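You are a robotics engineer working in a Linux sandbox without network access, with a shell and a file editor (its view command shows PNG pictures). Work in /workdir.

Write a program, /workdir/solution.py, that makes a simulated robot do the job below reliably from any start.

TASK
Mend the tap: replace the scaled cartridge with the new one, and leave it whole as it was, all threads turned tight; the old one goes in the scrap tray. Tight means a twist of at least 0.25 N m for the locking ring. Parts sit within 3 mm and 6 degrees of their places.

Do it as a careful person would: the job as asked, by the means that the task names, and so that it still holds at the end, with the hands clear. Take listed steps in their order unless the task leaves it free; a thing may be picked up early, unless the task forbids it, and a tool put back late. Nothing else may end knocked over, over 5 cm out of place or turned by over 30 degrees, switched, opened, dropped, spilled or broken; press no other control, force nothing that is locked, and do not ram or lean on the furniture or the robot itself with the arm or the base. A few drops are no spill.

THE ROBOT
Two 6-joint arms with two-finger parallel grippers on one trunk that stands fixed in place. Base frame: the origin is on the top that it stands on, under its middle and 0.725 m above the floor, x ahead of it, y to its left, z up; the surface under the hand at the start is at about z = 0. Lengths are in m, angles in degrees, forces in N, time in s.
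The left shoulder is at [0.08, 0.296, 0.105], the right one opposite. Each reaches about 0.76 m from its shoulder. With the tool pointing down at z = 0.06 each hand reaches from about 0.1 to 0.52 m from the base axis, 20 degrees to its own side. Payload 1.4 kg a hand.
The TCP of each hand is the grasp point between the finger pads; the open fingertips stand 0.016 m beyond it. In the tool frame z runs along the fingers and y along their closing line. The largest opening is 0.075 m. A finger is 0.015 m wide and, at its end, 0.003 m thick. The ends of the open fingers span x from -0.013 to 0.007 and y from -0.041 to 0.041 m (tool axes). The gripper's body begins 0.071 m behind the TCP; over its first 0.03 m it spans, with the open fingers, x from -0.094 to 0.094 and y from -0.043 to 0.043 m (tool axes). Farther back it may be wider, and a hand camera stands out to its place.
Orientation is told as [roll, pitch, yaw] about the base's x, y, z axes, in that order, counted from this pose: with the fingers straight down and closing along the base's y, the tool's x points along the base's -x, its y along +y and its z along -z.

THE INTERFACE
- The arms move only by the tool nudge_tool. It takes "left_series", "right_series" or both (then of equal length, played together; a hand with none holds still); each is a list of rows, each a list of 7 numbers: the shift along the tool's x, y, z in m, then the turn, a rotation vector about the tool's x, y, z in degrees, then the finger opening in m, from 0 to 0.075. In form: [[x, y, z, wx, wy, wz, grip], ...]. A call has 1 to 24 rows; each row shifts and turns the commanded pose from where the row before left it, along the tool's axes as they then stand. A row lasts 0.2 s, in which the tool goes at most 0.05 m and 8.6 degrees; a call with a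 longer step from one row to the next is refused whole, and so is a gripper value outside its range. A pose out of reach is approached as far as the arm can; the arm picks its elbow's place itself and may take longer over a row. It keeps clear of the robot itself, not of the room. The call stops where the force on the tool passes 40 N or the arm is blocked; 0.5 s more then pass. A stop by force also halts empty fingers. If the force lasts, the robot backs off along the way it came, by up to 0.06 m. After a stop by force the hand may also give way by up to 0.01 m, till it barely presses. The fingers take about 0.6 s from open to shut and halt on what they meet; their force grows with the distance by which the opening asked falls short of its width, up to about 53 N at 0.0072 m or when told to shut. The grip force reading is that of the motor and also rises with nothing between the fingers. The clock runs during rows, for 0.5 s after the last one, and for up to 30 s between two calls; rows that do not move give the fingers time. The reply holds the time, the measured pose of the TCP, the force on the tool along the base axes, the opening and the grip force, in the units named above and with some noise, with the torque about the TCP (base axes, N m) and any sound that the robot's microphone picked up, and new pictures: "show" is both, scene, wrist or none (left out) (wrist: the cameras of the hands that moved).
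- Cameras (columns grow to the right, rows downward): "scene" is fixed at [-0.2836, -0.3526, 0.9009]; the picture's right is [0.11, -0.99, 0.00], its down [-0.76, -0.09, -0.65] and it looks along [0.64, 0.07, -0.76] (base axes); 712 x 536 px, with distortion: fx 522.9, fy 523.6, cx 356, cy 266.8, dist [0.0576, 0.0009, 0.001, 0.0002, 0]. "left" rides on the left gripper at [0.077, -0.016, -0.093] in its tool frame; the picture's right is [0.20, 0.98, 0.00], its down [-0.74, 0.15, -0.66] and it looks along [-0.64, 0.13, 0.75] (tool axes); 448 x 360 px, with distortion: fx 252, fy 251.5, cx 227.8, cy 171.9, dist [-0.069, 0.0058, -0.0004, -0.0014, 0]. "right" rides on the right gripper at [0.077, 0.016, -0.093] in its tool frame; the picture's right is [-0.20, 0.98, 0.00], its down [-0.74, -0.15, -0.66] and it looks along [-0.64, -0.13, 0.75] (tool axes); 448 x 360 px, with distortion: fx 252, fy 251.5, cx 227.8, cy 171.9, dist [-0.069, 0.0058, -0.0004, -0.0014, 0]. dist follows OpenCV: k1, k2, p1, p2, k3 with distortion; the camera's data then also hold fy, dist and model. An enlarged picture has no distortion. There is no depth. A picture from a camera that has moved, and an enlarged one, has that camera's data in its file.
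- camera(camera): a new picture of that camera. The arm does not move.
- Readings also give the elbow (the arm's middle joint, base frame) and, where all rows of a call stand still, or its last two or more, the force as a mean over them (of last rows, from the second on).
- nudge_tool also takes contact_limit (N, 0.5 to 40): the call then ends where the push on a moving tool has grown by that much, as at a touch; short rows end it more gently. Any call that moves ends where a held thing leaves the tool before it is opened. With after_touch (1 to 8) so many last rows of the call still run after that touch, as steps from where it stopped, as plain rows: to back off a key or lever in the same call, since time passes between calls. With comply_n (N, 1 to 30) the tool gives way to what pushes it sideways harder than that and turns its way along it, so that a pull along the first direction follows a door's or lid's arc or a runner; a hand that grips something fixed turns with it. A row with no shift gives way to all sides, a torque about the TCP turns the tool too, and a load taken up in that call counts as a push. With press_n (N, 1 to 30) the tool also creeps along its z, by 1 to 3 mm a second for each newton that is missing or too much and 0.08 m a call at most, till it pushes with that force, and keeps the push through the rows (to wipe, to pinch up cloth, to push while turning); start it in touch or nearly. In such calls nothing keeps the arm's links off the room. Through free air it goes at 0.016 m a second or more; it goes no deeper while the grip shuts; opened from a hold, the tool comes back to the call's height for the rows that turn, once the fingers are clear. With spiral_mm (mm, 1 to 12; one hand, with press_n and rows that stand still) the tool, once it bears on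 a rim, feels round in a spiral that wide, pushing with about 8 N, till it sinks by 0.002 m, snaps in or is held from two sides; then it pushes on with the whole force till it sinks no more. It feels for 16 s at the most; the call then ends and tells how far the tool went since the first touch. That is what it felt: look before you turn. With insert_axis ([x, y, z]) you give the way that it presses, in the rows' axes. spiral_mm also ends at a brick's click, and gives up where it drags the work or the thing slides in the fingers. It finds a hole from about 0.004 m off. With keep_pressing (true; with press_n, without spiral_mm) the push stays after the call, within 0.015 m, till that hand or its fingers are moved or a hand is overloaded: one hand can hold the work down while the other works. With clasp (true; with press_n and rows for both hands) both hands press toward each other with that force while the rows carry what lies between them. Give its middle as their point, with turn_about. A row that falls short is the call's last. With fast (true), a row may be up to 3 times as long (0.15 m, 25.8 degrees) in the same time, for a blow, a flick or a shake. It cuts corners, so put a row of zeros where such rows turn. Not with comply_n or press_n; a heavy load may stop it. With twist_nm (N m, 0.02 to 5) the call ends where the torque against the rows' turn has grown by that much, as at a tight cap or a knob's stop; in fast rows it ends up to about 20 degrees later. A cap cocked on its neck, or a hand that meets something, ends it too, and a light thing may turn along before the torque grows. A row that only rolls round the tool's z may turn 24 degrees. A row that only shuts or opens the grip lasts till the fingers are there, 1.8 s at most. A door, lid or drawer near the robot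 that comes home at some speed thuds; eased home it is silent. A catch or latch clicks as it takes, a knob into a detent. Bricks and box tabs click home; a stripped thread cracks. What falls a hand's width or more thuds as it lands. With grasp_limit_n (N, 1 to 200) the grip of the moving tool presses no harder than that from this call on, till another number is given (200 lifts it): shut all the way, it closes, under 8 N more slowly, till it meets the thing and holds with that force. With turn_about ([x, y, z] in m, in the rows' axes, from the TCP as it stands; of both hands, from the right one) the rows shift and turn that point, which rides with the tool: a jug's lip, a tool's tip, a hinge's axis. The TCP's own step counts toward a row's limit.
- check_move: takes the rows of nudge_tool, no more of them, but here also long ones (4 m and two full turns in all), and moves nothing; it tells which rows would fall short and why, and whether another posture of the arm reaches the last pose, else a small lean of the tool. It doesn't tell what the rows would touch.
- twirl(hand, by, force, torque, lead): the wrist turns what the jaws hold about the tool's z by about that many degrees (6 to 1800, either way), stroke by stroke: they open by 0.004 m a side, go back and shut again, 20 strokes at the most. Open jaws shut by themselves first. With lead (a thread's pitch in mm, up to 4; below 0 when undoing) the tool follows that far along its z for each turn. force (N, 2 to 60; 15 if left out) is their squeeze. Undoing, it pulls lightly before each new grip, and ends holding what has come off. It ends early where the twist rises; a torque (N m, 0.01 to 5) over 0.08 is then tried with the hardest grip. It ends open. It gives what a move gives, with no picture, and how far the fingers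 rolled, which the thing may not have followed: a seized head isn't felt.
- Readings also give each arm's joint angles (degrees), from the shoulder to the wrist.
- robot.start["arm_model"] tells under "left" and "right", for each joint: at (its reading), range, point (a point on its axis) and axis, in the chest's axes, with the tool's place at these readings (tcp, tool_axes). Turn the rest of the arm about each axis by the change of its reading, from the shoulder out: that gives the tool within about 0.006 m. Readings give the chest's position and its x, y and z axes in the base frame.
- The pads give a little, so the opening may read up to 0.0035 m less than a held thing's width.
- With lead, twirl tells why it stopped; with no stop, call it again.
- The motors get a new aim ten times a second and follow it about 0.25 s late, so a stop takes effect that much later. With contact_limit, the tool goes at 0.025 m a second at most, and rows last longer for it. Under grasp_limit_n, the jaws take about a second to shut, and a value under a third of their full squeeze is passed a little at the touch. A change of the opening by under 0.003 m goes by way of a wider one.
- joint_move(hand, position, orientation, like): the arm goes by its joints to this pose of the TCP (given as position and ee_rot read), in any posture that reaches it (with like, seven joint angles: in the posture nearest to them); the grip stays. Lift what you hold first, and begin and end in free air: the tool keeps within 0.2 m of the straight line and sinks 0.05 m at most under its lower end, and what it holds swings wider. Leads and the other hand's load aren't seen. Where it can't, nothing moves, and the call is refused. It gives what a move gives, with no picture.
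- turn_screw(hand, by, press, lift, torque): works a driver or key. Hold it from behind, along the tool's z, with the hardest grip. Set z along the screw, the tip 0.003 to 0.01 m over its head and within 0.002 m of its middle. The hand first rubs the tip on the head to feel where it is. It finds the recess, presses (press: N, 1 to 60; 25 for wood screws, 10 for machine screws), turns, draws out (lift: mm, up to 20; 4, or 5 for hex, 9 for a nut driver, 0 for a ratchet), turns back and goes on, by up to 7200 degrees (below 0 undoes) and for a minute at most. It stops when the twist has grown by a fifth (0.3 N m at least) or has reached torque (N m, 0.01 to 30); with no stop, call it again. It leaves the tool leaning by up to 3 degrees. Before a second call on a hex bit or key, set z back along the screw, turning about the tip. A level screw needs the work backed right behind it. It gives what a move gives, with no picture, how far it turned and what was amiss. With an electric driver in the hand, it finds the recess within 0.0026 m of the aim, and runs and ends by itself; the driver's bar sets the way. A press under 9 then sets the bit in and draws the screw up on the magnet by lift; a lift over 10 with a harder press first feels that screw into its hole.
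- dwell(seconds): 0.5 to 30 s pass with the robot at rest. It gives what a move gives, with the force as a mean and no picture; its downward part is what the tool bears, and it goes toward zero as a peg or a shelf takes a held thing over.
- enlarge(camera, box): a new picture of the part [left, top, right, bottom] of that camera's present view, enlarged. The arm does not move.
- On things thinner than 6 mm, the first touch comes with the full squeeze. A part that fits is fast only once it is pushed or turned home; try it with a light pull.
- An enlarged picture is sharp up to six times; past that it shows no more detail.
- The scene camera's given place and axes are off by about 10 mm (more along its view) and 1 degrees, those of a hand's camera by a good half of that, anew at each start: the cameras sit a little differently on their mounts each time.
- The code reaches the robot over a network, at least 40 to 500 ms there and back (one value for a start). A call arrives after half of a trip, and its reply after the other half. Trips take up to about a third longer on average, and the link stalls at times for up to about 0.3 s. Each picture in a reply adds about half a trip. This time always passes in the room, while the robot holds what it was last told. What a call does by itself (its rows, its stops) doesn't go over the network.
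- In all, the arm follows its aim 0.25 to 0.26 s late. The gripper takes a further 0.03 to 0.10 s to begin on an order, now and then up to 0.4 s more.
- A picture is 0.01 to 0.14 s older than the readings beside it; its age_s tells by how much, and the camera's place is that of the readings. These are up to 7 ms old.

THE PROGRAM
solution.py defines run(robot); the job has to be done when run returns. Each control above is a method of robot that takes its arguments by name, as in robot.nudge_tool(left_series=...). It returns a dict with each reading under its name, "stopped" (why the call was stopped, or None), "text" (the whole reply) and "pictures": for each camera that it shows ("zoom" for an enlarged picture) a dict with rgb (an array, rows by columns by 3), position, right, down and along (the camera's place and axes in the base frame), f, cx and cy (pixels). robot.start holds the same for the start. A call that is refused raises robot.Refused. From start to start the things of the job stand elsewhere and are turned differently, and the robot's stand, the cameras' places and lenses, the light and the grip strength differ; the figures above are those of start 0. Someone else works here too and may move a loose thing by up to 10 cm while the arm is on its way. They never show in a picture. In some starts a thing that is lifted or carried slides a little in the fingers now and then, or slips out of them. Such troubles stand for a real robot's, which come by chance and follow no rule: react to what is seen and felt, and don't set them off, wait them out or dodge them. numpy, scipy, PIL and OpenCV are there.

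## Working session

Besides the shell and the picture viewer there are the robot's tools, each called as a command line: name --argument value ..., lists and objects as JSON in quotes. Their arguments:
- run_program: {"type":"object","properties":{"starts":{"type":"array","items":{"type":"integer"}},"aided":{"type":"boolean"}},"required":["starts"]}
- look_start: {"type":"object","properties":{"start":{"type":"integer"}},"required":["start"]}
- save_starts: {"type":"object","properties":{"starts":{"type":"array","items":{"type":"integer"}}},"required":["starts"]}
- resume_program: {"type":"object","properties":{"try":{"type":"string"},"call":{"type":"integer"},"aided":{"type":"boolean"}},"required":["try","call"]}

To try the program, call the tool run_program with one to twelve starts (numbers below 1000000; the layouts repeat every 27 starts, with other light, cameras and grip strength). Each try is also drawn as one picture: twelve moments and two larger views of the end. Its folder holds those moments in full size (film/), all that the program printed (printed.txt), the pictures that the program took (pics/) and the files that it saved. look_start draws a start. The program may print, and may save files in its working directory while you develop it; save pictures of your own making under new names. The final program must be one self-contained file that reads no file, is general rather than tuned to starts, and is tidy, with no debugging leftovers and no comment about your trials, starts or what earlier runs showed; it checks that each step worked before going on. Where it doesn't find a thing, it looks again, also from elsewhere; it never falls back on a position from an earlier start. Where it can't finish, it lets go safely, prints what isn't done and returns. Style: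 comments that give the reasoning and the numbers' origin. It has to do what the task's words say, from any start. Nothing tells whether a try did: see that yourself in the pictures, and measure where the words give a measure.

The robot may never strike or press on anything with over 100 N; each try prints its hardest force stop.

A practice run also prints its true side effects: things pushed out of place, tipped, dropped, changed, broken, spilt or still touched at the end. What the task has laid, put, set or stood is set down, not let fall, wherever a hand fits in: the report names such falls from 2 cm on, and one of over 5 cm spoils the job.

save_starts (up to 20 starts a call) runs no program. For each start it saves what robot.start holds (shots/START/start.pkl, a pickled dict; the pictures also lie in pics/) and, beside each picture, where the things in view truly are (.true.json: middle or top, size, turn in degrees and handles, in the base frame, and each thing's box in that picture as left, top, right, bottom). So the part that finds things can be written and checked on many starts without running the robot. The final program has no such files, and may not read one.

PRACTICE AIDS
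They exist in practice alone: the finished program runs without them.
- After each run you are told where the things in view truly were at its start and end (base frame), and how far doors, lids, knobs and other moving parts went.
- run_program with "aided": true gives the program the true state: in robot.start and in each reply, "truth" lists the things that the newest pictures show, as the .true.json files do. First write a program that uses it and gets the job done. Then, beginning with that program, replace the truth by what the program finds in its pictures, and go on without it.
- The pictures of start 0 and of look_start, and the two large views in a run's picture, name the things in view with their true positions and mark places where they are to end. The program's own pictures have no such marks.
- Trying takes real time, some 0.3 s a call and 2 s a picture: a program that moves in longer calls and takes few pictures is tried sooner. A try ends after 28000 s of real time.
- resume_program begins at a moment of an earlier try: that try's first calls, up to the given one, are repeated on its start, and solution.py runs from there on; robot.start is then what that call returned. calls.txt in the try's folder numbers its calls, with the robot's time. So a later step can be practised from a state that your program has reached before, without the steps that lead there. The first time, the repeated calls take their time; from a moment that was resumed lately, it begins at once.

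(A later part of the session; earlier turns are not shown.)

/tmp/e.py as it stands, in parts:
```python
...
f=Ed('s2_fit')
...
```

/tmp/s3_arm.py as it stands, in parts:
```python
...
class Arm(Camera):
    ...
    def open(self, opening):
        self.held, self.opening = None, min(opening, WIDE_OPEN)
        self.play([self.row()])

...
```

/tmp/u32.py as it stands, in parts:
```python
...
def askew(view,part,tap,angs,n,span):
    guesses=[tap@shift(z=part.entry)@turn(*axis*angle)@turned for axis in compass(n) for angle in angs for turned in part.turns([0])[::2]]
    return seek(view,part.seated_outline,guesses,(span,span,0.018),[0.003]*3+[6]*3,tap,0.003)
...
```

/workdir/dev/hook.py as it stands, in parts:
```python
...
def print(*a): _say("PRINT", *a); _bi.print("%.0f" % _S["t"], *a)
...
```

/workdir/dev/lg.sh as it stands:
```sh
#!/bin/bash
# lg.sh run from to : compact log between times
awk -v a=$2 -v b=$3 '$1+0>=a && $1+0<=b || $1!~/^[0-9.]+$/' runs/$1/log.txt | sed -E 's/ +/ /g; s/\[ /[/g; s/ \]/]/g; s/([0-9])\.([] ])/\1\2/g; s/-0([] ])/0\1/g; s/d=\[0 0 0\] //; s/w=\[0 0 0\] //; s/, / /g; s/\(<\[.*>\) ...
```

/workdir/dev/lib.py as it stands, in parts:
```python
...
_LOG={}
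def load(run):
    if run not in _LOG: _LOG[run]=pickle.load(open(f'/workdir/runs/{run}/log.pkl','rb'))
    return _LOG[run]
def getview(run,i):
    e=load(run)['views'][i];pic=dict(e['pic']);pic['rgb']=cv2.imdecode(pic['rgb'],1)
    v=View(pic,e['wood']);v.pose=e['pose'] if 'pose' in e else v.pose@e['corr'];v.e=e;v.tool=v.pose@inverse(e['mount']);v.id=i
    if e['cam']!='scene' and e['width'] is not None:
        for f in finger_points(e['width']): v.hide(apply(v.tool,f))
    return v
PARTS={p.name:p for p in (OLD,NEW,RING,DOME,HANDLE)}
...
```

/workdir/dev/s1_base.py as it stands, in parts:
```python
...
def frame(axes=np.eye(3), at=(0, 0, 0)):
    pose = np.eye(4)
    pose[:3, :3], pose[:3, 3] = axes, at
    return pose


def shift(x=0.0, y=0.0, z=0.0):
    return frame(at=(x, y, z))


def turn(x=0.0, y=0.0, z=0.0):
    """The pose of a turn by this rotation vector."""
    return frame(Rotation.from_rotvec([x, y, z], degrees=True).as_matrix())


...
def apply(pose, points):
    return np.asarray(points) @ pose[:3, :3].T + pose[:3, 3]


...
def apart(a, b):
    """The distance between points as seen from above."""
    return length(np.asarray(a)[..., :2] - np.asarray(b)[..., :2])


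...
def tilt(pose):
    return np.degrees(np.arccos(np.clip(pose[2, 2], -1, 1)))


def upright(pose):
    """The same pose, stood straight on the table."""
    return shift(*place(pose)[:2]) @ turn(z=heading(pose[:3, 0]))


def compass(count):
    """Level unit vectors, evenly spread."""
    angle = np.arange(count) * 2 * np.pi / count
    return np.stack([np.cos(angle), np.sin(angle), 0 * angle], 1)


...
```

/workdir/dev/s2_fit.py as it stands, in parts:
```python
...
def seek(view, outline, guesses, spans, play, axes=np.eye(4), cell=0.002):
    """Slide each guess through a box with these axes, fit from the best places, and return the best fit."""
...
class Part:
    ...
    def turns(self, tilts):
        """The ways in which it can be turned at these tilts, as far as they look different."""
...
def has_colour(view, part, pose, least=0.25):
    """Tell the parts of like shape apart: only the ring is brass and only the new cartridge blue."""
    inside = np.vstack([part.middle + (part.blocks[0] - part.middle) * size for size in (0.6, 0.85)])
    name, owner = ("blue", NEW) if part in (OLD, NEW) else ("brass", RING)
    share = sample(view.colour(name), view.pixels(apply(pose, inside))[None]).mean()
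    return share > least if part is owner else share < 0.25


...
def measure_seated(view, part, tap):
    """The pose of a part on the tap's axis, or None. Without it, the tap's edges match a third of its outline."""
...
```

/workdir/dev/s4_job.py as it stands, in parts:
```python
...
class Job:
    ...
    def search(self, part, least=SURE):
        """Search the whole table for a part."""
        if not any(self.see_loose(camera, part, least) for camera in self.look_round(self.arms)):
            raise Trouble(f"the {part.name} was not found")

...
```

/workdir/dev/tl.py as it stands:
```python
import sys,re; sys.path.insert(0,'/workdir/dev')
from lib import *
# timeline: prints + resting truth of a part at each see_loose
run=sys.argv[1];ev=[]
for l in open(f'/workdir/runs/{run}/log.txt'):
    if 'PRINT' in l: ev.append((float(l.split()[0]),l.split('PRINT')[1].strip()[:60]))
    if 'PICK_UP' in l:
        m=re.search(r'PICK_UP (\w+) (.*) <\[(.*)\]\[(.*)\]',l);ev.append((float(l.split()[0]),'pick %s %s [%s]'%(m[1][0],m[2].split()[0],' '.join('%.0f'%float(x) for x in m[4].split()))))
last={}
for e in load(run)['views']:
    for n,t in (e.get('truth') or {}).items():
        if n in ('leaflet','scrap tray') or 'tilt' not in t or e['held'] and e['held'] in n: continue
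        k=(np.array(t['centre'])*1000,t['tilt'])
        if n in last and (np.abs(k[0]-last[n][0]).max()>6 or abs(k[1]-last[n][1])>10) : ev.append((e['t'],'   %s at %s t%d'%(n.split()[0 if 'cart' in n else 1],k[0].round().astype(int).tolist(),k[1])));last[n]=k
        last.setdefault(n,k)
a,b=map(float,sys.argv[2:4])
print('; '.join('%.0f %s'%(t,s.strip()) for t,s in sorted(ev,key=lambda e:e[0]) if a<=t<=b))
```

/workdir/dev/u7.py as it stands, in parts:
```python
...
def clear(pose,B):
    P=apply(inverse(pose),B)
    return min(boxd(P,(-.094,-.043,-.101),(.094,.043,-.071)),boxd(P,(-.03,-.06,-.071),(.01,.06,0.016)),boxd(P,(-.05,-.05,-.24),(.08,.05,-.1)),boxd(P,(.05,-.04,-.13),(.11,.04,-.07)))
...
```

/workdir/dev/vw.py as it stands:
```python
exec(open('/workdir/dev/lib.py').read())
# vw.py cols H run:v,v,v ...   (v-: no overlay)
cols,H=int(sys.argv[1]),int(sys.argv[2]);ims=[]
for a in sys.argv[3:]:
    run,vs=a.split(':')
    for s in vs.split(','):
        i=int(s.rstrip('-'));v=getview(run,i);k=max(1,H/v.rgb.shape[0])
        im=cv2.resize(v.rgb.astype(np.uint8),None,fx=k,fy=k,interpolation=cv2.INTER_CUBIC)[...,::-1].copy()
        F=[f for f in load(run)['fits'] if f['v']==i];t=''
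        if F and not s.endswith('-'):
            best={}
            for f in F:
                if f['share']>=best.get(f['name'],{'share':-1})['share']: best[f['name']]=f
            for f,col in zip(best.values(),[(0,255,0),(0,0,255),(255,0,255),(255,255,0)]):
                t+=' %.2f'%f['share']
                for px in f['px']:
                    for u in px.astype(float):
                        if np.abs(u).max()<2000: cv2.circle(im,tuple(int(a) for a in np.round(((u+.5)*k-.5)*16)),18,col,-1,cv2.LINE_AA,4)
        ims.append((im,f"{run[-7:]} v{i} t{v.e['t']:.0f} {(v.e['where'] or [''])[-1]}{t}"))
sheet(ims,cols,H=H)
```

run_program --starts '[220,214,215,233,234,174,216,219,205,207]' --aided true

```text
start 220: the program ran to its end; ended at 502 s after 317 calls; force stops 0; side effects: none; picture: runs/026_start220/film.png
truly, at the start (base frame, m): new cartridge middle [0.103, -0.064, 0.033], turned 162.0 degrees; cover dome middle [0.371, -0.194, 0.07], turned -45.0 degrees; tap handle middle [0.351, -0.214, 0.103], turned -45.0 degrees; scrap tray top [0.553, -0.442, 0.004], turned -63.0 degrees; scrap tray middle [0.553, -0.442, 0.011], turned -63.0 degrees; leaflet middle [0.614, 0.06, 0.133], turned -49.0 degrees
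truly, at the end (base frame, m): new cartridge middle [0.103, -0.064, 0.033], turned 162.0 degrees; locking ring middle [0.371, -0.194, 0.069], turned -45.0 degrees; cover dome middle [0.244, -0.095, 0.018], turned 162.0 degrees; tap handle middle [0.345, -0.378, 0.013], turned 61.0 degrees; scaled cartridge middle [0.371, -0.194, 0.075], turned -45.0 degrees; scrap tray top [0.553, -0.442, 0.004], turned -63.0 degrees; leaflet middle [0.614, 0.06, 0.133], turned -49.0 degrees; scrap tray middle [0.553, -0.442, 0.011], turned -63.0 degrees
127 TEST tilted drop handle -90 57 0.085
130 Trouble: test drop handle.
solution.py:1887: UserWarning: Gimbal lock detected. Setting third angle to zero since it is not possible to uniquely determine all angles.
  if isinstance(x, (list, tuple)): return "(" + ",".join(_show(i) for i in x[:4]) + ")"
348 TEST tilted drop cover dome 0 77 0.098
352 Trouble: test drop cover dome.
502 The tap is mended.

start 214: the program ran to its end; ended at 309 s after 182 calls; force stops 0; side effects: none; picture: runs/026_start214/film.png
truly, at the start (base frame, m): new cartridge middle [0.187, 0.115, 0.033], turned 177.0 degrees; cover dome middle [0.23, -0.053, 0.07], turned -45.0 degrees; tap handle middle [0.21, -0.073, 0.103], turned -45.0 degrees; scrap tray top [0.351, -0.461, 0.004], turned -49.0 degrees; scrap tray middle [0.351, -0.461, 0.011], turned -49.0 degrees; leaflet middle [0.46, 0.103, 0.133], turned -40.0 degrees
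truly, at the end (base frame, m): new cartridge middle [0.187, 0.115, 0.033], turned 177.0 degrees; locking ring middle [0.23, -0.053, 0.069], turned -45.0 degrees; cover dome middle [0.341, -0.295, 0.018], turned 82.0 degrees; tap handle middle [0.274, -0.197, 0.013], turned -77.0 degrees; scaled cartridge middle [0.23, -0.053, 0.075], turned -45.0 degrees; scrap tray top [0.349, -0.461, 0.004], turned -48.0 degrees; scrap tray middle [0.349, -0.461, 0.011], turned -48.0 degrees; leaflet middle [0.46, 0.103, 0.133], turned -40.0 degrees
45 TEST natural drop handle 2 5
49 Trouble: the handle slipped.
58 Trouble: the hands cannot get at the handle.
209 TEST tilted drop cover dome 0 58 0.105
212 Trouble: test drop cover dome.
309 The tap is mended.

start 215: the program ran to its end; ended at 373 s after 232 calls; force stops 0; side effects: none; picture: runs/026_start215/film.png
truly, at the start (base frame, m): new cartridge middle [0.213, -0.01, 0.033], turned -130.0 degrees; cover dome middle [0.371, -0.194, 0.07], turned -45.0 degrees; tap handle middle [0.351, -0.214, 0.103], turned -45.0 degrees; scrap tray top [0.496, -0.534, 0.004], turned -54.0 degrees; leaflet middle [0.592, 0.052, 0.133], turned -58.0 degrees; scrap tray middle [0.496, -0.534, 0.011], turned -54.0 degrees
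truly, at the end (base frame, m): new cartridge middle [0.213, -0.01, 0.033], turned -130.0 degrees; locking ring middle [0.371, -0.194, 0.069], turned -45.0 degrees; cover dome middle [0.247, -0.112, 0.018], turned -84.0 degrees; tap handle middle [0.301, -0.352, 0.013], turned -135.0 degrees; scaled cartridge middle [0.371, -0.194, 0.075], turned -45.0 degrees; scrap tray top [0.501, -0.534, 0.004], turned -55.0 degrees; leaflet middle [0.592, 0.052, 0.133], turned -58.0 degrees; scrap tray middle [0.501, -0.534, 0.011], turned -55.0 degrees
39 TEST natural drop handle 6 9
43 Trouble: the handle slipped.
solution.py:1887: UserWarning: Gimbal lock detected. Setting third angle to zero since it is not possible to uniquely determine all angles.
  if isinstance(x, (list, tuple)): return "(" + ",".join(_show(i) for i in x[:4]) + ")"
260 TEST tilted drop cover dome 0 57 0.099
264 Trouble: test drop cover dome.
373 The tap is mended.

start 233: the program ran to its end; ended at 248 s after 164 calls; force stops 0; side effects: none; picture: runs/026_start233/film.png
truly, at the start (base frame, m): new cartridge middle [0.191, -0.017, 0.033], turned -34.0 degrees; cover dome middle [0.275, -0.05, 0.07], turned -90.0 degrees; tap handle middle [0.247, -0.05, 0.103], turned -90.0 degrees; scrap tray top [0.153, -0.484, 0.004], turned -119.0 degrees; leaflet middle [0.552, 0.015, 0.133], turned -103.0 degrees; scrap tray middle [0.153, -0.484, 0.011], turned -119.0 degrees
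truly, at the end (base frame, m): new cartridge middle [0.191, -0.017, 0.033], turned -34.0 degrees; locking ring middle [0.275, -0.05, 0.069], turned -90.0 degrees; cover dome middle [0.341, -0.33, 0.018], turned 47.0 degrees; tap handle middle [0.285, -0.216, 0.013], turned -70.0 degrees; scaled cartridge middle [0.275, -0.05, 0.075], turned -90.0 degrees; scrap tray top [0.153, -0.484, 0.004], turned -119.0 degrees; scrap tray middle [0.153, -0.484, 0.011], turned -119.0 degrees; leaflet middle [0.552, 0.015, 0.133], turned -103.0 degrees
41 TEST tilted drop handle 90 72 0.089
45 Trouble: test drop handle.
149 TEST tilted drop cover dome 0 74 0.098
153 Trouble: test drop cover dome.
248 The tap is mended.

start 234: the program ran to its end; ended at 405 s after 238 calls; force stops 0; side effects: none; picture: runs/026_start234/film.png
truly, at the start (base frame, m): new cartridge middle [0.362, 0.307, 0.033], turned 7.0 degrees; cover dome middle [0.275, -0.05, 0.07], turned -90.0 degrees; tap handle middle [0.247, -0.05, 0.103], turned -90.0 degrees; scrap tray middle [0.215, -0.495, 0.011], turned -123.0 degrees; leaflet middle [0.59, 0.041, 0.133], turned -91.0 degrees
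truly, at the end (base frame, m): new cartridge middle [0.362, 0.307, 0.033], turned 7.0 degrees; locking ring middle [0.275, -0.05, 0.069], turned -90.0 degrees; cover dome middle [0.34, -0.33, 0.018], turned -134.0 degrees; tap handle middle [0.342, -0.207, 0.013], turned 94.0 degrees; scaled cartridge middle [0.275, -0.05, 0.075], turned -90.0 degrees; scrap tray top [0.215, -0.495, 0.004], turned -123.0 degrees; scrap tray middle [0.215, -0.495, 0.011], turned -123.0 degrees; leaflet middle [0.59, 0.041, 0.133], turned -91.0 degrees
76 TEST natural drop handle 6 9
80 Trouble: the handle slipped.
solution.py:1887: UserWarning: Gimbal lock detected. Setting third angle to zero since it is not possible to uniquely determine all angles.
  if isinstance(x, (list, tuple)): return "(" + ",".join(_show(i) for i in x[:4]) + ")"
solution.py:1918: UserWarning: Gimbal lock detected. Setting third angle to zero since it is not possible to uniquely determine all angles.
  if out is not None and not isinstance(out, View): _say("=", _show(out))
solution.py:1915: UserWarning: Gimbal lock detected. Setting third angle to zero since it is not possible to uniquely determine all angles.
  _say(name.upper(), *map(_show, a)); _S["depth"] += 1; _S.setdefault("stack", []).append(name)
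303 TEST tilted drop cover dome 0 80 0.08
307 Trouble: test drop cover dome.
405 The tap is mended.

start 174: the program ran to its end; ended at 711 s after 341 calls; force stops 0; side effects: none; picture: runs/026_start174/film.png
truly, at the start (base frame, m): new cartridge middle [0.137, 0.023, 0.033], turned -75.0 degrees; cover dome middle [0.124, 0.159, 0.07], turned 45.0 degrees; tap handle middle [0.144, 0.139, 0.103], turned 45.0 degrees; scrap tray top [0.561, 0.315, 0.004], turned 72.0 degrees; scrap tray middle [0.561, 0.315, 0.011], turned 72.0 degrees
truly, at the end (base frame, m): new cartridge middle [0.137, 0.023, 0.033], turned -75.0 degrees; locking ring middle [0.124, 0.159, 0.069], turned 45.0 degrees; cover dome middle [0.129, 0.144, 0.09], turned 39.0 degrees; tap handle middle [0.33, 0.176, 0.013], turned 80.0 degrees; scaled cartridge middle [0.124, 0.159, 0.075], turned 45.0 degrees; scrap tray top [0.561, 0.315, 0.004], turned 72.0 degrees; scrap tray middle [0.561, 0.315, 0.011], turned 72.0 degrees
42 TEST tilted drop handle -90 76 0.091
46 Trouble: test drop handle.
solution.py:1887: UserWarning: Gimbal lock detected. Setting third angle to zero since it is not possible to uniquely determine all angles.
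  if isinstance(x, (list, tuple)): return "(" + ",".join(_show(i) for i in x[:4]) + ")"
242 TEST natural drop cover dome 2 5
245 Trouble: the cover dome slipped.
tion.py", line 1916, in g
    try: out = f(self, *a, **k)
               ~^^^^^^^^^^^^^^^
  File "solution.py", line 1220, in hover
    self.look(arm)
    ~~~~~~~~~^^^^^
  File "solution.py", line 1167, in look
    view = camera.look()
  File "solution.py", line 841, in look
    self.wide = self.shoot()
                ~~~~~~~~~~^^
  File "solution.py", line 1936, in g
    v = f(self, box)
  File "solution.py", line 902, in shoot
    view = super().shoot(box)
  File "solution.py", line 1936, in g
    v = f(self, box)
  File "solution.py", line 836, in shoot
    return View(self.robot.camera(camera=self.name)["pictures"][self.name])
                ~~~~~~~~~~~~~~~~~^^^^^^^^^^^^^^^^^^
  File "solution.py", line 1894, in call
    if _S["t"] > _TEST.get("cap", 2200): raise RuntimeError("time cap")
                                         ^^^^^^^^^^^^^^^^^^^^^^^^^^^^^^
RuntimeError: time cap

start 216: the program ran to its end; ended at 244 s after 164 calls; force stops 0; side effects: none; picture: runs/026_start216/film.png
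truly, at the start (base frame, m): new cartridge middle [0.151, 0.062, 0.033], turned -75.0 degrees; cover dome middle [0.301, -0.124, 0.07], turned -45.0 degrees; tap handle middle [0.281, -0.144, 0.103], turned -45.0 degrees; scrap tray top [0.433, -0.524, 0.004], turned -76.0 degrees; scrap tray middle [0.433, -0.524, 0.011], turned -76.0 degrees; leaflet middle [0.557, 0.132, 0.133], turned -34.0 degrees
truly, at the end (base frame, m): new cartridge middle [0.151, 0.062, 0.033], turned -75.0 degrees; locking ring middle [0.301, -0.124, 0.069], turned -45.0 degrees; cover dome middle [0.342, -0.405, 0.018], turned -163.0 degrees; tap handle middle [0.298, -0.269, 0.013], turned -99.0 degrees; scaled cartridge middle [0.301, -0.124, 0.075], turned -45.0 degrees; scrap tray top [0.433, -0.524, 0.004], turned -76.0 degrees; leaflet middle [0.557, 0.132, 0.133], turned -34.0 degrees; scrap tray middle [0.433, -0.524, 0.011], turned -76.0 degrees
43 TEST tilted drop handle 0 56 0.09
46 Trouble: test drop handle.
141 TEST tilted drop cover dome 0 59 0.092
145 Trouble: test drop cover dome.
244 The tap is mended.

start 219: the program ran to its end; ended at 736 s after 353 calls; force stops 0; side effects: mx dome on the floor; picture: runs/026_start219/film.png
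truly, at the start (base frame, m): new cartridge middle [0.15, -0.194, 0.033], turned -129.0 degrees; cover dome middle [0.075, -0.1, 0.07], turned 90.0 degrees; tap handle middle [0.103, -0.1, 0.103], turned 90.0 degrees; scrap tray top [0.274, 0.252, 0.004], turned 93.0 degrees; scrap tray middle [0.274, 0.252, 0.011], turned 93.0 degrees
truly, at the end (base frame, m): new cartridge middle [0.15, -0.194, 0.033], turned -129.0 degrees; locking ring middle [0.075, -0.1, 0.069], turned 90.0 degrees; tap handle middle [0.259, -0.168, 0.013], turned -23.0 degrees; scaled cartridge middle [0.075, -0.1, 0.075], turned 90.0 degrees; scrap tray top [0.274, 0.252, 0.004], turned 93.0 degrees; scrap tray middle [0.274, 0.252, 0.011], turned 93.0 degrees; leaflet middle [-0.219, -0.032, 0.133], turned 101.0 degrees
45 TEST tilted drop handle -90 78 0.093
48 Trouble: test drop handle.
176 TEST tilted drop cover dome 45 72 0.092
179 Trouble: test drop cover dome.
                                                    ~~~~~~~~~~~~~~~^^^^^^^^^^^
  File "solution.py", line 1188, in look_round
    self.look(camera)
    ~~~~~~~~~^^^^^^^^
  File "solution.py", line 1167, in look
    view = camera.look()
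  File "solution.py", line 841, in look
    self.wide = self.shoot()
                ~~~~~~~~~~^^
  File "solution.py", line 1936, in g
    v = f(self, box)
  File "solution.py", line 902, in shoot
    view = super().shoot(box)
  File "solution.py", line 1936, in g
    v = f(self, box)
  File "solution.py", line 836, in shoot
    return View(self.robot.camera(camera=self.name)["pictures"][self.name])
                ~~~~~~~~~~~~~~~~~^^^^^^^^^^^^^^^^^^
  File "solution.py", line 1894, in call
    if _S["t"] > _TEST.get("cap", 2200): raise RuntimeError("time cap")
                                         ^^^^^^^^^^^^^^^^^^^^^^^^^^^^^^
RuntimeError: time cap

start 205: the program ran to its end; ended at 321 s after 175 calls; force stops 0; side effects: none; picture: runs/026_start205/film.png
truly, at the start (base frame, m): new cartridge middle [0.092, 0.04, 0.033], turned 117.0 degrees; cover dome middle [0.23, -0.194, 0.07], turned -45.0 degrees; tap handle middle [0.21, -0.214, 0.103], turned -45.0 degrees; scrap tray top [0.372, -0.45, 0.004], turned -74.0 degrees; scrap tray middle [0.372, -0.45, 0.011], turned -74.0 degrees; leaflet middle [0.372, 0.071, 0.133], turned -42.0 degrees
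truly, at the end (base frame, m): new cartridge middle [0.092, 0.04, 0.033], turned 117.0 degrees; locking ring middle [0.23, -0.194, 0.069], turned -45.0 degrees; cover dome middle [0.168, -0.488, 0.018], turned -106.0 degrees; tap handle middle [0.358, -0.264, 0.013], turned -68.0 degrees; scaled cartridge middle [0.23, -0.194, 0.075], turned -45.0 degrees; scrap tray top [0.372, -0.45, 0.004], turned -74.0 degrees; leaflet middle [0.372, 0.071, 0.133], turned -42.0 degrees; scrap tray middle [0.372, -0.45, 0.011], turned -74.0 degrees
53 TEST tilted drop handle 0 73 0.098
57 Trouble: test drop handle.
194 TEST tilted drop cover dome 0 76 0.082
198 Trouble: test drop cover dome.
321 The tap is mended.

start 207: the program ran to its end; ended at 724 s after 292 calls; force stops 0; side effects: none; picture: runs/026_start207/film.png
truly, at the start (base frame, m): new cartridge middle [0.362, 0.307, 0.033], turned 7.0 degrees; cover dome middle [0.275, -0.05, 0.07], turned -90.0 degrees; tap handle middle [0.247, -0.05, 0.103], turned -90.0 degrees; scrap tray top [0.215, -0.495, 0.004], turned -123.0 degrees; scrap tray middle [0.215, -0.495, 0.011], turned -123.0 degrees; leaflet middle [0.59, 0.041, 0.133], turned -91.0 degrees
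truly, at the end (base frame, m): new cartridge middle [0.362, 0.307, 0.033], turned 7.0 degrees; locking ring middle [0.275, -0.05, 0.069], turned -90.0 degrees; cover dome middle [0.284, -0.041, 0.09], turned -85.0 degrees; tap handle middle [0.335, -0.201, 0.013], turned 94.0 degrees; scaled cartridge middle [0.275, -0.05, 0.075], turned -90.0 degrees; scrap tray top [0.215, -0.495, 0.004], turned -123.0 degrees; scrap tray middle [0.215, -0.495, 0.011], turned -123.0 degrees; leaflet middle [0.59, 0.041, 0.133], turned -91.0 degrees
39 TEST natural drop handle 5 8
44 Trouble: the handle slipped.
136 Trouble: the handle slipped.
239 TEST natural drop cover dome 1 4
243 Trouble: the cover dome slipped.
tion.py", line 1916, in g
    try: out = f(self, *a, **k)
               ~^^^^^^^^^^^^^^^
  File "solution.py", line 1220, in hover
    self.look(arm)
    ~~~~~~~~~^^^^^
  File "solution.py", line 1167, in look
    view = camera.look()
  File "solution.py", line 841, in look
    self.wide = self.shoot()
                ~~~~~~~~~~^^
  File "solution.py", line 1936, in g
    v = f(self, box)
  File "solution.py", line 902, in shoot
    view = super().shoot(box)
  File "solution.py", line 1936, in g
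    v = f(self, box)
  File "solution.py", line 836, in shoot
    return View(self.robot.camera(camera=self.name)["pictures"][self.name])
                ~~~~~~~~~~~~~~~~~^^^^^^^^^^^^^^^^^^
  File "solution.py", line 1894, in call
    if _S["t"] > _TEST.get("cap", 2200): raise RuntimeError("time cap")
                                         ^^^^^^^^^^^^^^^^^^^^^^^^^^^^^^
RuntimeError: time cap
```

```bash
cd /workdir && python3 dev/tl.py 026_start174 230 420; python3 dev/tl.py 026_start207 230 420; python3 dev/tl.py 026_start219 170 300; dev/lg.sh 026_start174 242 262 200 | grep -v check | head -40; dev/lg.sh 026_start207 240 262 200 | grep -v check | head -40
```

```text
242 TEST natural drop cover dome 2 5; 245 Trouble: the cover dome slipped.; 254 dome at [129, 144, 90] t40
239 TEST natural drop cover dome 1 4; 243 Trouble: the cover dome slipped.; 253 dome at [284, -41, 90] t35
176 TEST tilted drop cover dome 45 72 0.092; 179 Trouble: test drop cover dome.; 190 dome at [-231, -889, -707] t180
 242.1 #153 l 9r d=[0 0.1 -62.9] g=0 -> p=[135.8 165.5 141.5] e=[1.0 2.1 -61.7] F=[-0.5 1.3 -0.6] Tz=0.02 o=56.5 heard: pop
 242.1 fit v56 dome 0.87/81 [0.2 1.2 -0.3][-0.1 0.2 0] -> <[134.9 167.7 118.8][1.6 -1.3 43.6]>
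 242.1 seek v56 dome 0.88/82 [2.2 8.6 1.7][19 -5.1 0] -> <[134.8 167.7 119][1.5 -1.3 43.6]>
 242.1 FREE_SPOT (left) cover dome ()
 242.1 = [330 310 0]
 242.1 PRINT TEST natural drop cover dome 2 5
 244.9 #155 l 6r d=[-21.3 49.8 -19.7] w=[-2.5 -14 -15.7] g=70 -> p=[187.3 172.8 164.5] e=[0.2 -11.6 -45.7] F=[-0.2 -1.0 -0.1] Tz=0.05 o=70.1
 244.9 PRINT Trouble: the cover dome slipped.
 244.9 RECOVER cover dome 0
 248.7 #156 l 3r g=0 -> p=[187.2 172.8 164.9] e=[0.1 -11.6 -45.9] F=[0.2 0.4 0.3] Tz=0.02 o=0.1
 249.9 #157 l 3r g=0 -> p=[187.2 172.8 164.9] e=[0.1 -11.6 -45.9] F=[0.1 0.6 -0.1] Tz=0.02 o=0.1
 251.0 #158 l 1r g=71 -> p=[187 172.5 164.9] e=[0.1 -11.6 -45.9] F=[0.0 0.3 -1.0] Tz=0.01 o=71.1
 252.0 #159 l 2r g=71 -> p=[186.9 172.5 164.9] e=[0.1 -11.6 -45.9] F=[0.2 0.0 -0.4] Tz=-0.01 o=71.1
 252.0 HOVER left [133.9 171.2 3.6] 0
 253.5 #161 l 4r d=[56.4 -47.1 -11.7] w=[3 1.6 14] g=71 -> p=[121 189.1 167.3] e=[0.1 -10.4 -60.2] F=[1.2 -0.1 0.7] Tz=-0.06 o=71.1
 253.5 CALIBRATE
 253.5 SEE_ON_TAP cover dome
 253.5 seek v58 0.72/81 [4.2 1.9 -4.3][-0.2 -0.1 0.1] -> <[135.6 175.6 -0.5][2 -1.6 43.7]>
 253.5 seek v58 seated 0.33/14 [-0.2 0 6.6][0 -0.1 0] -> <[135.7 172.4 70.8][1.9 -1.7 43.7]>
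 253.5 seek v58 seated 0.53/18 [-1.3 -13.3 -10.5][23.5 -18.8 1.7] -> <[142.6 163.5 68.4][36.8 -19.3 37.5]>
 253.5 STRIP cover dome
 253.5 FETCH left cover dome .
 253.5 MOVERS left cover dome
 253.5 = (left,right)
 253.5 LOCATE left cover dome
 253.5 HOVER left [187.3 172.8 0] 0
 257.4 #165 l 6r d=[4.8 49.9 0.5] w=[-3.1 0.4 -14.9] g=71 -> p=[151 211.4 163.1] e=[0.1 -10.0 -45.1] F=[0.5 0.8 1.5] Tz=-0.05 o=71.1
 257.4 CALIBRATE
 257.4 SEE_LOOSE left cover dome 0.33
 257.4 seek v60 o 0.20/46 [-41.5 -24.7 0.1][1.2 0.9 0] -> <[145.5 148.9 0.9][3.6 1.7 0]>
 257.4 seek v60 dome 0.36/41 [-6.6 7 12][-0.1 1.3 0.4] -> <[139.3 155.1 13.5][3.5 2.9 0.5]>
 257.4 seek v60 o 0.20/58 [-1.4 25.3 -26.8][-37.6 -0.7 0.2] -> <[142.5 198 31.8][55.9 87.1 93.5]>
 257.4 seek v60 dome 0.40/58 [-7.4 1.5 -0.9][-1.8 1.1 -0.3] -> <[140.9 198.3 39.2][73.1 87.9 112.5]>
 257.4 seek v60 dome 0.34/40 [9.4 2.1 2.7][0.1 -0.8 0.1] -> <[167.9 218.1 30.1][-85.5 88 133.9]>
 257.4 seek v60 dome 0.34/39 [-32.4 -41.8 -14.7][0.1 0.3 0] -> <[143.7 131.7 12.6][2.8 27.1 1.2]>
 257.4 seek v60 dome 0.37/43 [-10.3 10.4 8][2 -1.8 0.6] -> <[138.1 141.6 24.9][5 25.2 1.7]>
 257.4 seek v60 dome 0.32/52 [29.5 -33.7 -18.5][-1.3 6.1 -0.2] -> <[145.1 138.3 47.4][176.2 19.1 179.4]>
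 257.4 seek v60 dome 0.38/62 [0.8 4.7 -8.5][-1.2 4.3 0.8] -> <[141.4 142.5 55.5][174.9 14.8 179]>
 257.4 seek v61 o 0.20/47 [-39.3 0.2 -1.7][0 2.1 0] -> <[145.7 106 -0.2][2.6 2.4 0.1]>
 257.4 seek v61 dome 0.34/39 [-4.1 11.1 10.9][0.6 -0.6 -0.4] -> <[142 116.6 11.3][3.2 1.8 -0.3]>
 242.6 #114 r 5r d=[78.8 -21.4 -40.4] w=[-1.9 -9.8 -0.1] g=70 -> p=[222.1 -109.7 165.9] e=[3.2 -11.0 34.0] F=[-0.1 0.6 0.7] Tz=-0.03 o=70.3
 242.6 PRINT Trouble: the cover dome slipped.
 242.6 RECOVER cover dome 0
 246.7 #115 r 3r g=0 -> p=[221.8 -110.3 165.8] e=[3.3 -11.2 34.2] F=[0.6 -0.3 0.0] Tz=0.02 o=0.0
 248.2 #116 r 3r g=0 -> p=[221.8 -110.3 165.8] e=[3.3 -11.2 34.2] F=[0.3 -0.1 0.4] Tz=-0.03 o=0.0
 249.7 #117 r 1r g=71 -> p=[221.9 -110.4 165.8] e=[3.3 -11.2 34.2] F=[-0.5 1.7 1.0] Tz=0.0 o=70.9
 251.0 #118 r 2r g=71 -> p=[221.8 -110.3 165.8] e=[3.3 -11.2 34.2] F=[0.4 0.8 0.3] Tz=0.0 o=70.9
 251.0 HOVER right [274.6 -43 3.2] 0
 252.9 #120 r 3r d=[-24.3 2.6 5.9] w=[0.1 1.6 -15.6] g=71 -> p=[236.7 -87.9 167.3] e=[0.0 -10.4 50.0] F=[-2.9 -2.7 -3.2] Tz=-0.04 o=70.9
 252.9 CALIBRATE
 252.9 SEE_ON_TAP cover dome
 252.9 seek v44 0.82/91 [-5 1.8 0.6][0.4 -0.2 0] -> <[276 -37.9 4][1.1 1.5 -85.4]>
 252.9 seek v44 seated 0.38/16 [0 0 2.4][0 0 0] -> <[274.9 -39.7 71.2][1.1 1.5 -85.4]>
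 252.9 seek v44 seated 0.50/21 [-7.8 3.4 -19.1][-17.6 -7.9 1] -> <[280.9 -31.3 68.1][-6.6 -6.5 -84.7]>
 252.9 STRIP cover dome
 252.9 FETCH right cover dome .
 252.9 MOVERS right cover dome
 252.9 = (right,left)
 252.9 LOCATE right cover dome
 252.9 HOVER right [222.1 -109.7 0] 0
 258.0 #124 r 3r d=[85.1 -0.3 -13.1] w=[0 0.4 0] g=71 -> p=[181.1 -152.6 166.2] e=[-0.1 -9.8 50.0] F=[1.8 0.7 1.3] Tz=0.07 o=70.9
 258.0 CALIBRATE
 258.0 SEE_LOOSE right cover dome 0.33
 258.0 seek v46 o 0.14/33 [32.4 6.9 0.2][-0.1 -0.2 0] -> <[254.8 -102.3 1.8][1.5 -1.2 0]>
 258.0 seek v46 dome 0.23/27 [8.9 4.2 -11.1][1.1 0.7 -0.8] -> <[264 -97.8 -9][2.6 -0.4 -0.7]>
 258.0 seek v46 o 0.16/43 [-2.2 16.6 37.6][-53.7 -0.3 0.2] -> <[241.7 -93.1 31.8][2.7 87.8 56.4]>
 258.0 seek v46 dome 0.24/32 [0.1 0.3 0][0.1 -0.1 0.1] -> <[241.4 -92.9 31.7][4 87.8 57.7]>
 258.0 seek v46 dome 0.22/21 [7.1 2.2 -2.3][0.3 0.1 -0.2] -> <[266 -63.1 26.1][-171.4 87.7 62]>
 258.0 seek v46 dome 0.23/27 [23.5 -14.4 12.9][-29.4 3.3 66.3] -> <[241.2 -123.7 13.4][3.7 25.2 74.1]>
 258.0 seek v46 dome 0.25/29 [-4.5 2.5 1.9][0.8 1.5 0] -> <[238 -126.1 17.2][4.5 26.7 74.3]>
 258.0 seek v46 dome 0.25/37 [-19.1 12.5 11.2][45 6.3 97.1] -> <[236.1 -97.6 44.1][-177.1 19.5 74.1]>
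 258.0 seek v46 dome 0.22/32 [2.3 -2.3 0.5][0.1 -0.2 0] -> <[234.4 -95 42.9][-177 19.7 74.1]>
 258.0 seek v47 o 0.15/32 [-0.6 36.4 -0.6][-0.9 1.2 0] -> <[239.7 -38.1 1.3][0.7 0.2 0]>
 258.0 seek v47 dome 0.30/33 [8.4 8.4 -10.3][-1.3 -1.2 1] -> <[248.1 -29.6 -8.9][-0.7 -1 0.9]>
 258.0 seek v47 o 0.19/58 [2.8 9 14.6][-45 -0.7 0.3] -> <[236.6 -66 26.2][10.1 87.5 55.1]>
 258.0 seek v47 dome 0.32/49 [-3.5 2 -4.9][-1.2 -0.3 -0.7] -> <[231.7 -68.2 29.5][-7.1 87.2 39.1]>
 258.0 seek v47 dome 0.24/28 [0.5 0 3.3][0.3 -1 -0.1] -> <[254.3 -44.6 30.6][172.7 88.1 38.6]>
 258.0 seek v47 dome 0.37/43 [18.5 27.4 4.9][-20.2 7.9 38.7] -> <[251.2 -47.1 9.4][2.7 31.7 45.1]>
 258.0 seek v47 dome 0.42/49 [-8.4 1.5 2.4][1.7 -3.2 0.3] -> <[246.1 -50.3 15.9][4.5 28.5 45.2]>
 258.0 seek v47 dome 0.31/46 [-7.4 13.7 3.4][20.3 -1.6 40.2] -> <[240 -61.8 45.7][178 27.2 134.1]>
```

```bash
cd /workdir && python3 dev/vw.py 3 420 026_start174:58,58-,59- 026_start207:44,44-,45-
```

```text
(no output)
```

View /tmp/m.png

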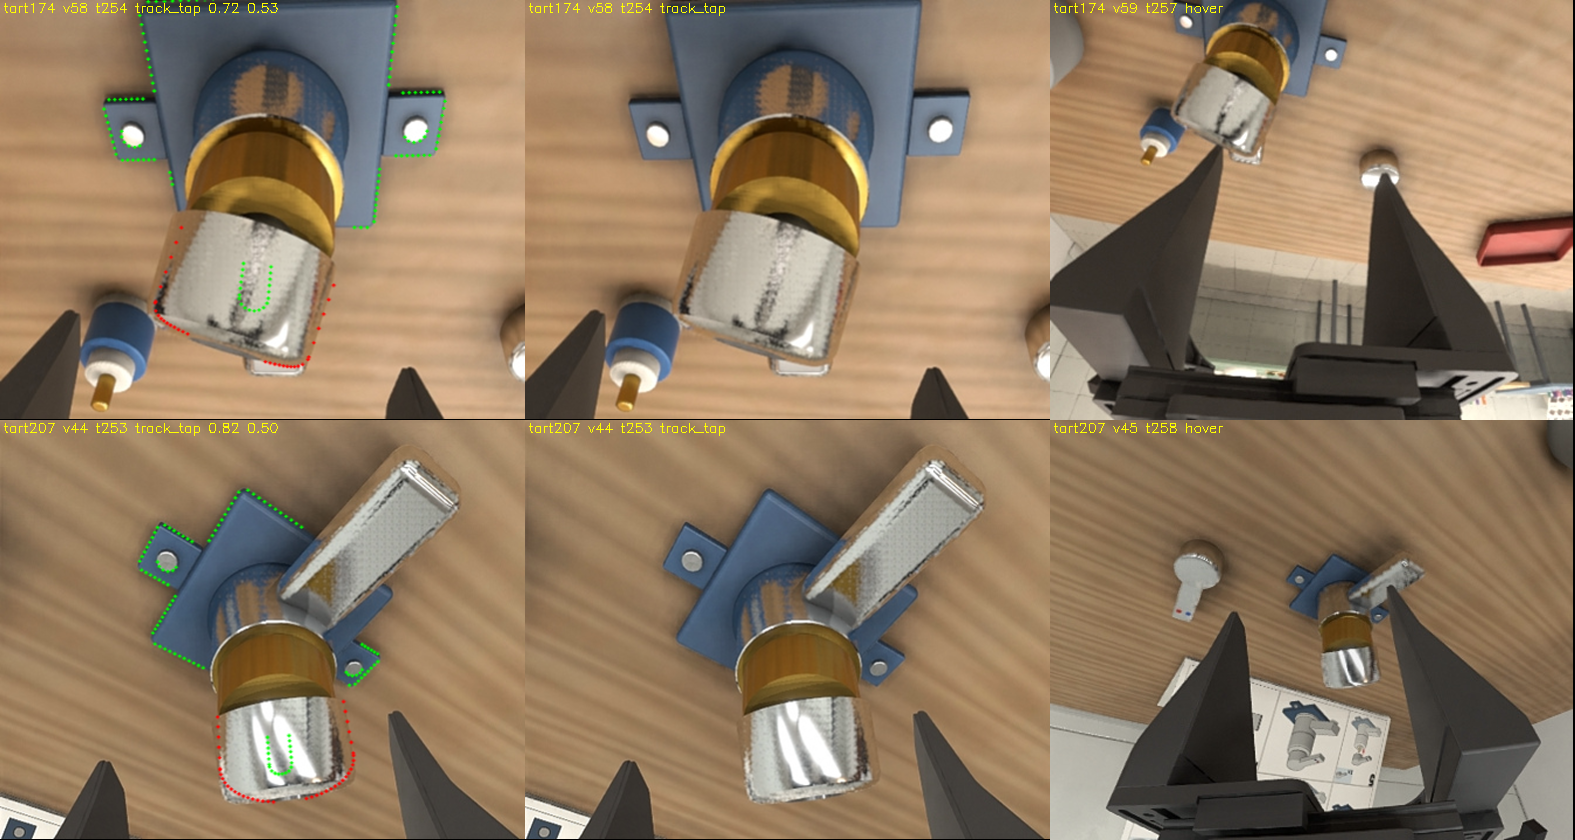

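```bash
cd /workdir && cat > dev/u57.py <<'E'
exec(open('/workdir/dev/lib.py').read())
import os
cases=[]
for d in sorted(glob.glob('/workdir/runs/01[7-9]*')+glob.glob('/workdir/runs/02*')):
    run=os.path.basename(d)
    if not os.path.exists(d+'/log.pkl'): continue
    try: L=load(run)
    except Exception: continue
    lines=open(d+'/log.txt').read().split('\n')
    import re
    for k,l in enumerate(lines):
        m=re.search(r'SEE_ON_TAP (cover dome|locking ring|handle)',l)
        if not m: continue
        vs=[re.search(r'seek v(\d+)',x) for x in lines[k:k+6]];vs=[int(x.group(1)) for x in vs if x]
        if not vs: continue
        i=vs[0];e=L['views'][i]
        if 'recover' not in e['where'] or not e['truth']: continue
        F=[f for f in L['fits'] if f['v']==i]
        nm=m.group(1);t=e['truth'].get('tap handle' if nm=='handle' else nm)
        ref=next((x['centre'] for x in [L['views'][j]['truth'].get('cover dome') for j in range(min(8,len(L['views']))) if L['views'][j]['truth']] if x),None)
        if ref is None: continue
        on=t is not None and apart(t['centre'],ref)<.05 and t['centre'][2]>.055
        cases.append((run,i,nm,F[0]['pose'],on,t,ref))
    _LOG.pop(run)
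pickle.dump(cases,open('/workdir/dev/askew.pkl','wb'))
from collections import Counter
print(Counter((c[2],bool(c[4])) for c in cases))
E
python3 dev/u57.py
cat > dev/u58.py <<'E'
exec(open('/workdir/dev/lib.py').read())
from multiprocessing import Pool
C=pickle.load(open('/workdir/dev/askew.pkl','rb'))
def one(c):
    run,i,nm,tap,on,t,ref=c;part=PARTS[nm];v=getview(run,i)
    guesses = [tap @ shift(z=part.entry) @ turn(*axis * angle) @ turned for axis in compass(12) for angle in (10, 26, 42) for turned in part.turns([0])[::2]]
    out=[seek(v,o,guesses,(0.012,0.012,0.018),[0.003]*3+[6]*3,tap,0.003) for o in (part.seated_outline,part.outline)]
    s=measure_seated(v,part,tap)
    _LOG.clear()
    txt=f"{run[:3]} {run[9:]} v{i} {nm[:5]} {'ON ' if on else 'off'} "+(f"true {(np.array(t['centre'])-[*ref[:2],0])*1000} t{t.get('tilt',0)} " if on else '')+('SEATED ' if s is not None else '')
    for p,sh,n in out:
        txt+=f"| {sh:.2f}/{n} c{int(has_colour(v,part,p,.65))} "+(f"{apply(frame(upright(tap)[:3,:3])@inverse(tap)@p,part.points.mean(0))*1000} t{tilt(inverse(tap)@p):.0f}" if on else '')
    return txt
C=[c for c in C if c[2]!='handle' or c[4]]+[c for c in C if c[2]=='handle' and not c[4]][:6]
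with Pool(2) as P:
    for t in sorted(P.map(one,C),key=lambda s:(s.split()[3:5])): print(t)
E
time python3 dev/u58.py
```

```text
Counter({('handle', False): 44, ('cover dome', False): 31, ('locking ring', False): 20, ('locking ring', True): 7, ('handle', True): 6, ('cover dome', True): 5})
017 34 v108 cover ON  true [-13.  -8.  90.] t38 | 0.62/40 c1 [-6.1 -7.7 83.4] t41| 0.56/61 c1 [-7.3 -7.4 85.2] t43
018 111 v126 cover ON  true [ 0.  0. 70.] t0 SEATED | 0.45/22 c1 [ -4.  -11.8  79.6] t12| 0.38/40 c1 [-1.2  1.1 91.8] t42
018 126 v134 cover ON  true [ 0.  0. 70.] t0 SEATED | 0.52/28 c1 [-8.2 -5.2 78.4] t42| 0.34/40 c1 [  9.   -0.7 103.2] t41
026 174 v58 cover ON  true [  5. -15.  90.] t40 | 0.50/17 c1 [  9.6 -20.   83.5] t38| 0.65/75 c1 [  3.9 -14.1  92.1] t38
026 207 v44 cover ON  true [ 9.  9. 90.] t35 | 0.48/20 c1 [ 8.2  9.3 80.3] t11| 0.51/59 c1 [ 8.4 11.2 85.8] t28
017 41 v117 cover off | 0.43/21 c0 | 0.41/47 c0 
017 41 v122 cover off | 0.39/19 c0 | 0.37/43 c0 
017 41 v126 cover off | 0.46/22 c0 | 0.36/42 c0 
018 127 v21 cover off | 0.49/24 c0 | 0.38/44 c0 
018 127 v120 cover off | 0.51/25 c0 | 0.37/43 c0 
018 127 v230 cover off | 0.43/21 c0 | 0.36/41 c0 
019 143 v177 cover off | 0.47/23 c0 | 0.36/41 c0 
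020 162 v26 cover off | 0.44/21 c0 | 0.30/35 c0 
020 164 v72 cover off | 0.42/18 c0 | 0.33/38 c0 
020 173 v38 cover off | 0.44/19 c0 | 0.34/39 c0 
024 215 v34 cover off | 0.43/19 c0 | 0.37/43 c0 
024 216 v80 cover off | 0.43/21 c0 | 0.31/36 c0 
024 219 v23 cover off | 0.41/22 c0 | 0.33/38 c0 
024 232 v23 cover off | 0.43/19 c0 | 0.31/36 c0 
025 213 v24 cover off | 0.41/20 c0 | 0.34/40 c0 
025 214 v25 cover off | 0.44/21 c0 | 0.36/41 c1 
025 215 v23 cover off | 0.39/17 c0 | 0.36/42 c0 
025 215 v29 cover off | 0.35/19 c0 | 0.37/42 c0 
025 216 v23 cover off | 0.43/21 c0 | 0.32/37 c0 
025 227 v23 cover off | 0.45/20 c0 | 0.27/31 c0 
025 233 v22 cover off | 0.40/19 c0 | 0.44/29 c1 
025 233 v27 cover off | 0.46/24 c0 | 0.34/40 c0 
025 234 v35 cover off | 0.38/18 c0 | 0.37/42 c0 
026 205 v36 cover off | 0.35/17 c0 | 0.37/43 c0 
026 214 v44 cover off | 0.42/20 c0 | 0.36/41 c0 
026 215 v56 cover off | 0.41/18 c0 | 0.35/41 c0 
026 216 v33 cover off | 0.40/20 c0 | 0.32/37 c0 
026 219 v37 cover off | 0.38/21 c0 | 0.32/37 c0 
026 220 v83 cover off | 0.46/23 c0 | 0.53/40 c1 
026 233 v32 cover off | 0.52/25 c0 | 0.34/40 c1 
026 234 v70 cover off | 0.38/18 c0 | 0.38/44 c0 
018 115 v127 handl ON  true [-19. -20. 103.] t0 SEATED | 0.81/88 c1 [-24.9 -25.1 109. ] t1| 0.81/88 c1 [-24.9 -25.1 109. ] t1
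019 136 v116 handl ON  true [-21. -18. 103.] t1 SEATED | 0.73/78 c1 [-28.4 -24.5 108.8] t1| 0.73/78 c1 [-28.4 -24.5 108.8] t1
020 178 v143 handl ON  true [-20. -20. 103.] t1 SEATED | 0.73/79 c1 [-26.1 -27.1 108.5] t1| 0.73/79 c1 [-26.1 -27.1 108.5] t1
024 214 v17 handl ON  true [-18. -20.  88.] t64 | 0.47/53 c1 [-26.5 -28.3  87.3] t40| 0.47/53 c1 [-26.5 -28.3  87.3] t40
024 214 v22 handl ON  true [-18. -20.  88.] t64 | 0.50/56 c1 [-26.4 -27.9  86.9] t41| 0.50/56 c1 [-26.4 -27.9  86.9] t41
024 214 v25 handl ON  true [-18. -20.  88.] t64 | 0.46/52 c1 [-26.3 -27.7  86.5] t42| 0.46/52 c1 [-26.3 -27.7  86.5] t42
019 136 v18 handl off | 0.44/40 c1 | 0.44/40 c1 
019 147 v18 handl off | 0.48/45 c1 | 0.48/45 c1 
019 147 v118 handl off | 0.49/35 c1 | 0.49/35 c1 
019 147 v773 handl off | 0.54/51 c1 | 0.54/51 c1 
020 164 v31 handl off | 0.38/46 c1 | 0.38/46 c1 
020 165 v14 handl off | 0.33/35 c1 | 0.33/35 c1 
018 114 v40 locki ON  true [ 0. -3. 78.] t14 | 0.80/98 c1 [ 0.8 -2.2 75.3] t15| 0.76/109 c1 [ 0.8 -2.2 75.3] t15
018 115 v49 locki ON  true [-1. -2. 78.] t12 | 0.89/108 c1 [-0.7 -0.8 75.1] t11| 0.85/122 c1 [-3.  -1.5 77.8] t12
020 163 v37 locki ON  true [ 3. -8. 90.] t44 | 0.53/62 c1 [ 7.3 -6.7 84.1] t44| 0.63/92 c1 [ 6.4 -7.  84.8] t44
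020 163 v231 locki ON  true [ 3. -8. 90.] t44 | 0.56/66 c1 [ 7.2 -6.7 84.3] t44| 0.67/97 c1 [ 6.4 -7.  85. ] t44
020 163 v422 locki ON  true [ 3. -8. 90.] t44 | 0.56/65 c1 [ 7.2 -6.6 84.2] t44| 0.66/96 c1 [ 6.6 -6.8 84.6] t44
020 163 v616 locki ON  true [ 3. -8. 90.] t44 | 0.38/46 c1 [-14.1  -7.3  60.6] t6| 0.77/112 c1 [ 4.7 -7.6 86.4] t44
024 232 v56 locki ON  true [-1. -2. 78.] t12 | 0.80/97 c1 [-0.8 -1.4 75.9] t11| 0.77/112 c1 [-1.  -1.5 76.2] t11
020 164 v96 locki off | 0.47/51 c0 | 0.75/107 c0 
020 164 v289 locki off | 0.45/50 c0 | 0.48/60 c0 
020 164 v482 locki off | 0.42/46 c0 | 0.55/38 c0 
020 164 v676 locki off | 0.44/48 c0 | 0.77/111 c0 
020 164 v868 locki off | 0.44/47 c0 | 0.74/105 c0 
020 182 v39 locki off | 0.38/45 c0 | 0.66/94 c0 
020 184 v64 locki off | 0.40/49 c0 | 0.73/107 c0 
020 186 v88 locki off | 0.50/53 c0 | 0.46/62 c0 
024 216 v145 locki off | 0.43/48 c0 | 0.75/110 c0 
024 219 v67 locki off | 0.43/49 c0 | 0.41/54 c0 
024 220 v95 locki off | 0.47/52 c0 | 0.74/108 c0 
024 227 v72 locki off | 0.40/50 c0 | 0.33/47 c0 
024 233 v37 locki off | 0.41/48 c0 | 0.33/45 c0 
025 213 v62 locki off | 0.48/51 c0 | 0.39/55 c0 
025 214 v74 locki off | 0.76/84 c0 | 0.58/38 c0 
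025 215 v96 locki off | 0.42/49 c0 | 0.73/107 c0 
025 216 v51 locki off | 0.49/52 c0 | 0.76/110 c0 
025 227 v60 locki off | 0.46/57 c0 | 0.42/57 c0 
025 233 v92 locki off | 0.44/50 c0 | 0.32/45 c0 
025 234 v98 locki off | 0.37/42 c0 | 0.34/45 c0 
real	4m58.904s
user	7m31.873s
sys	0m5.376s
```

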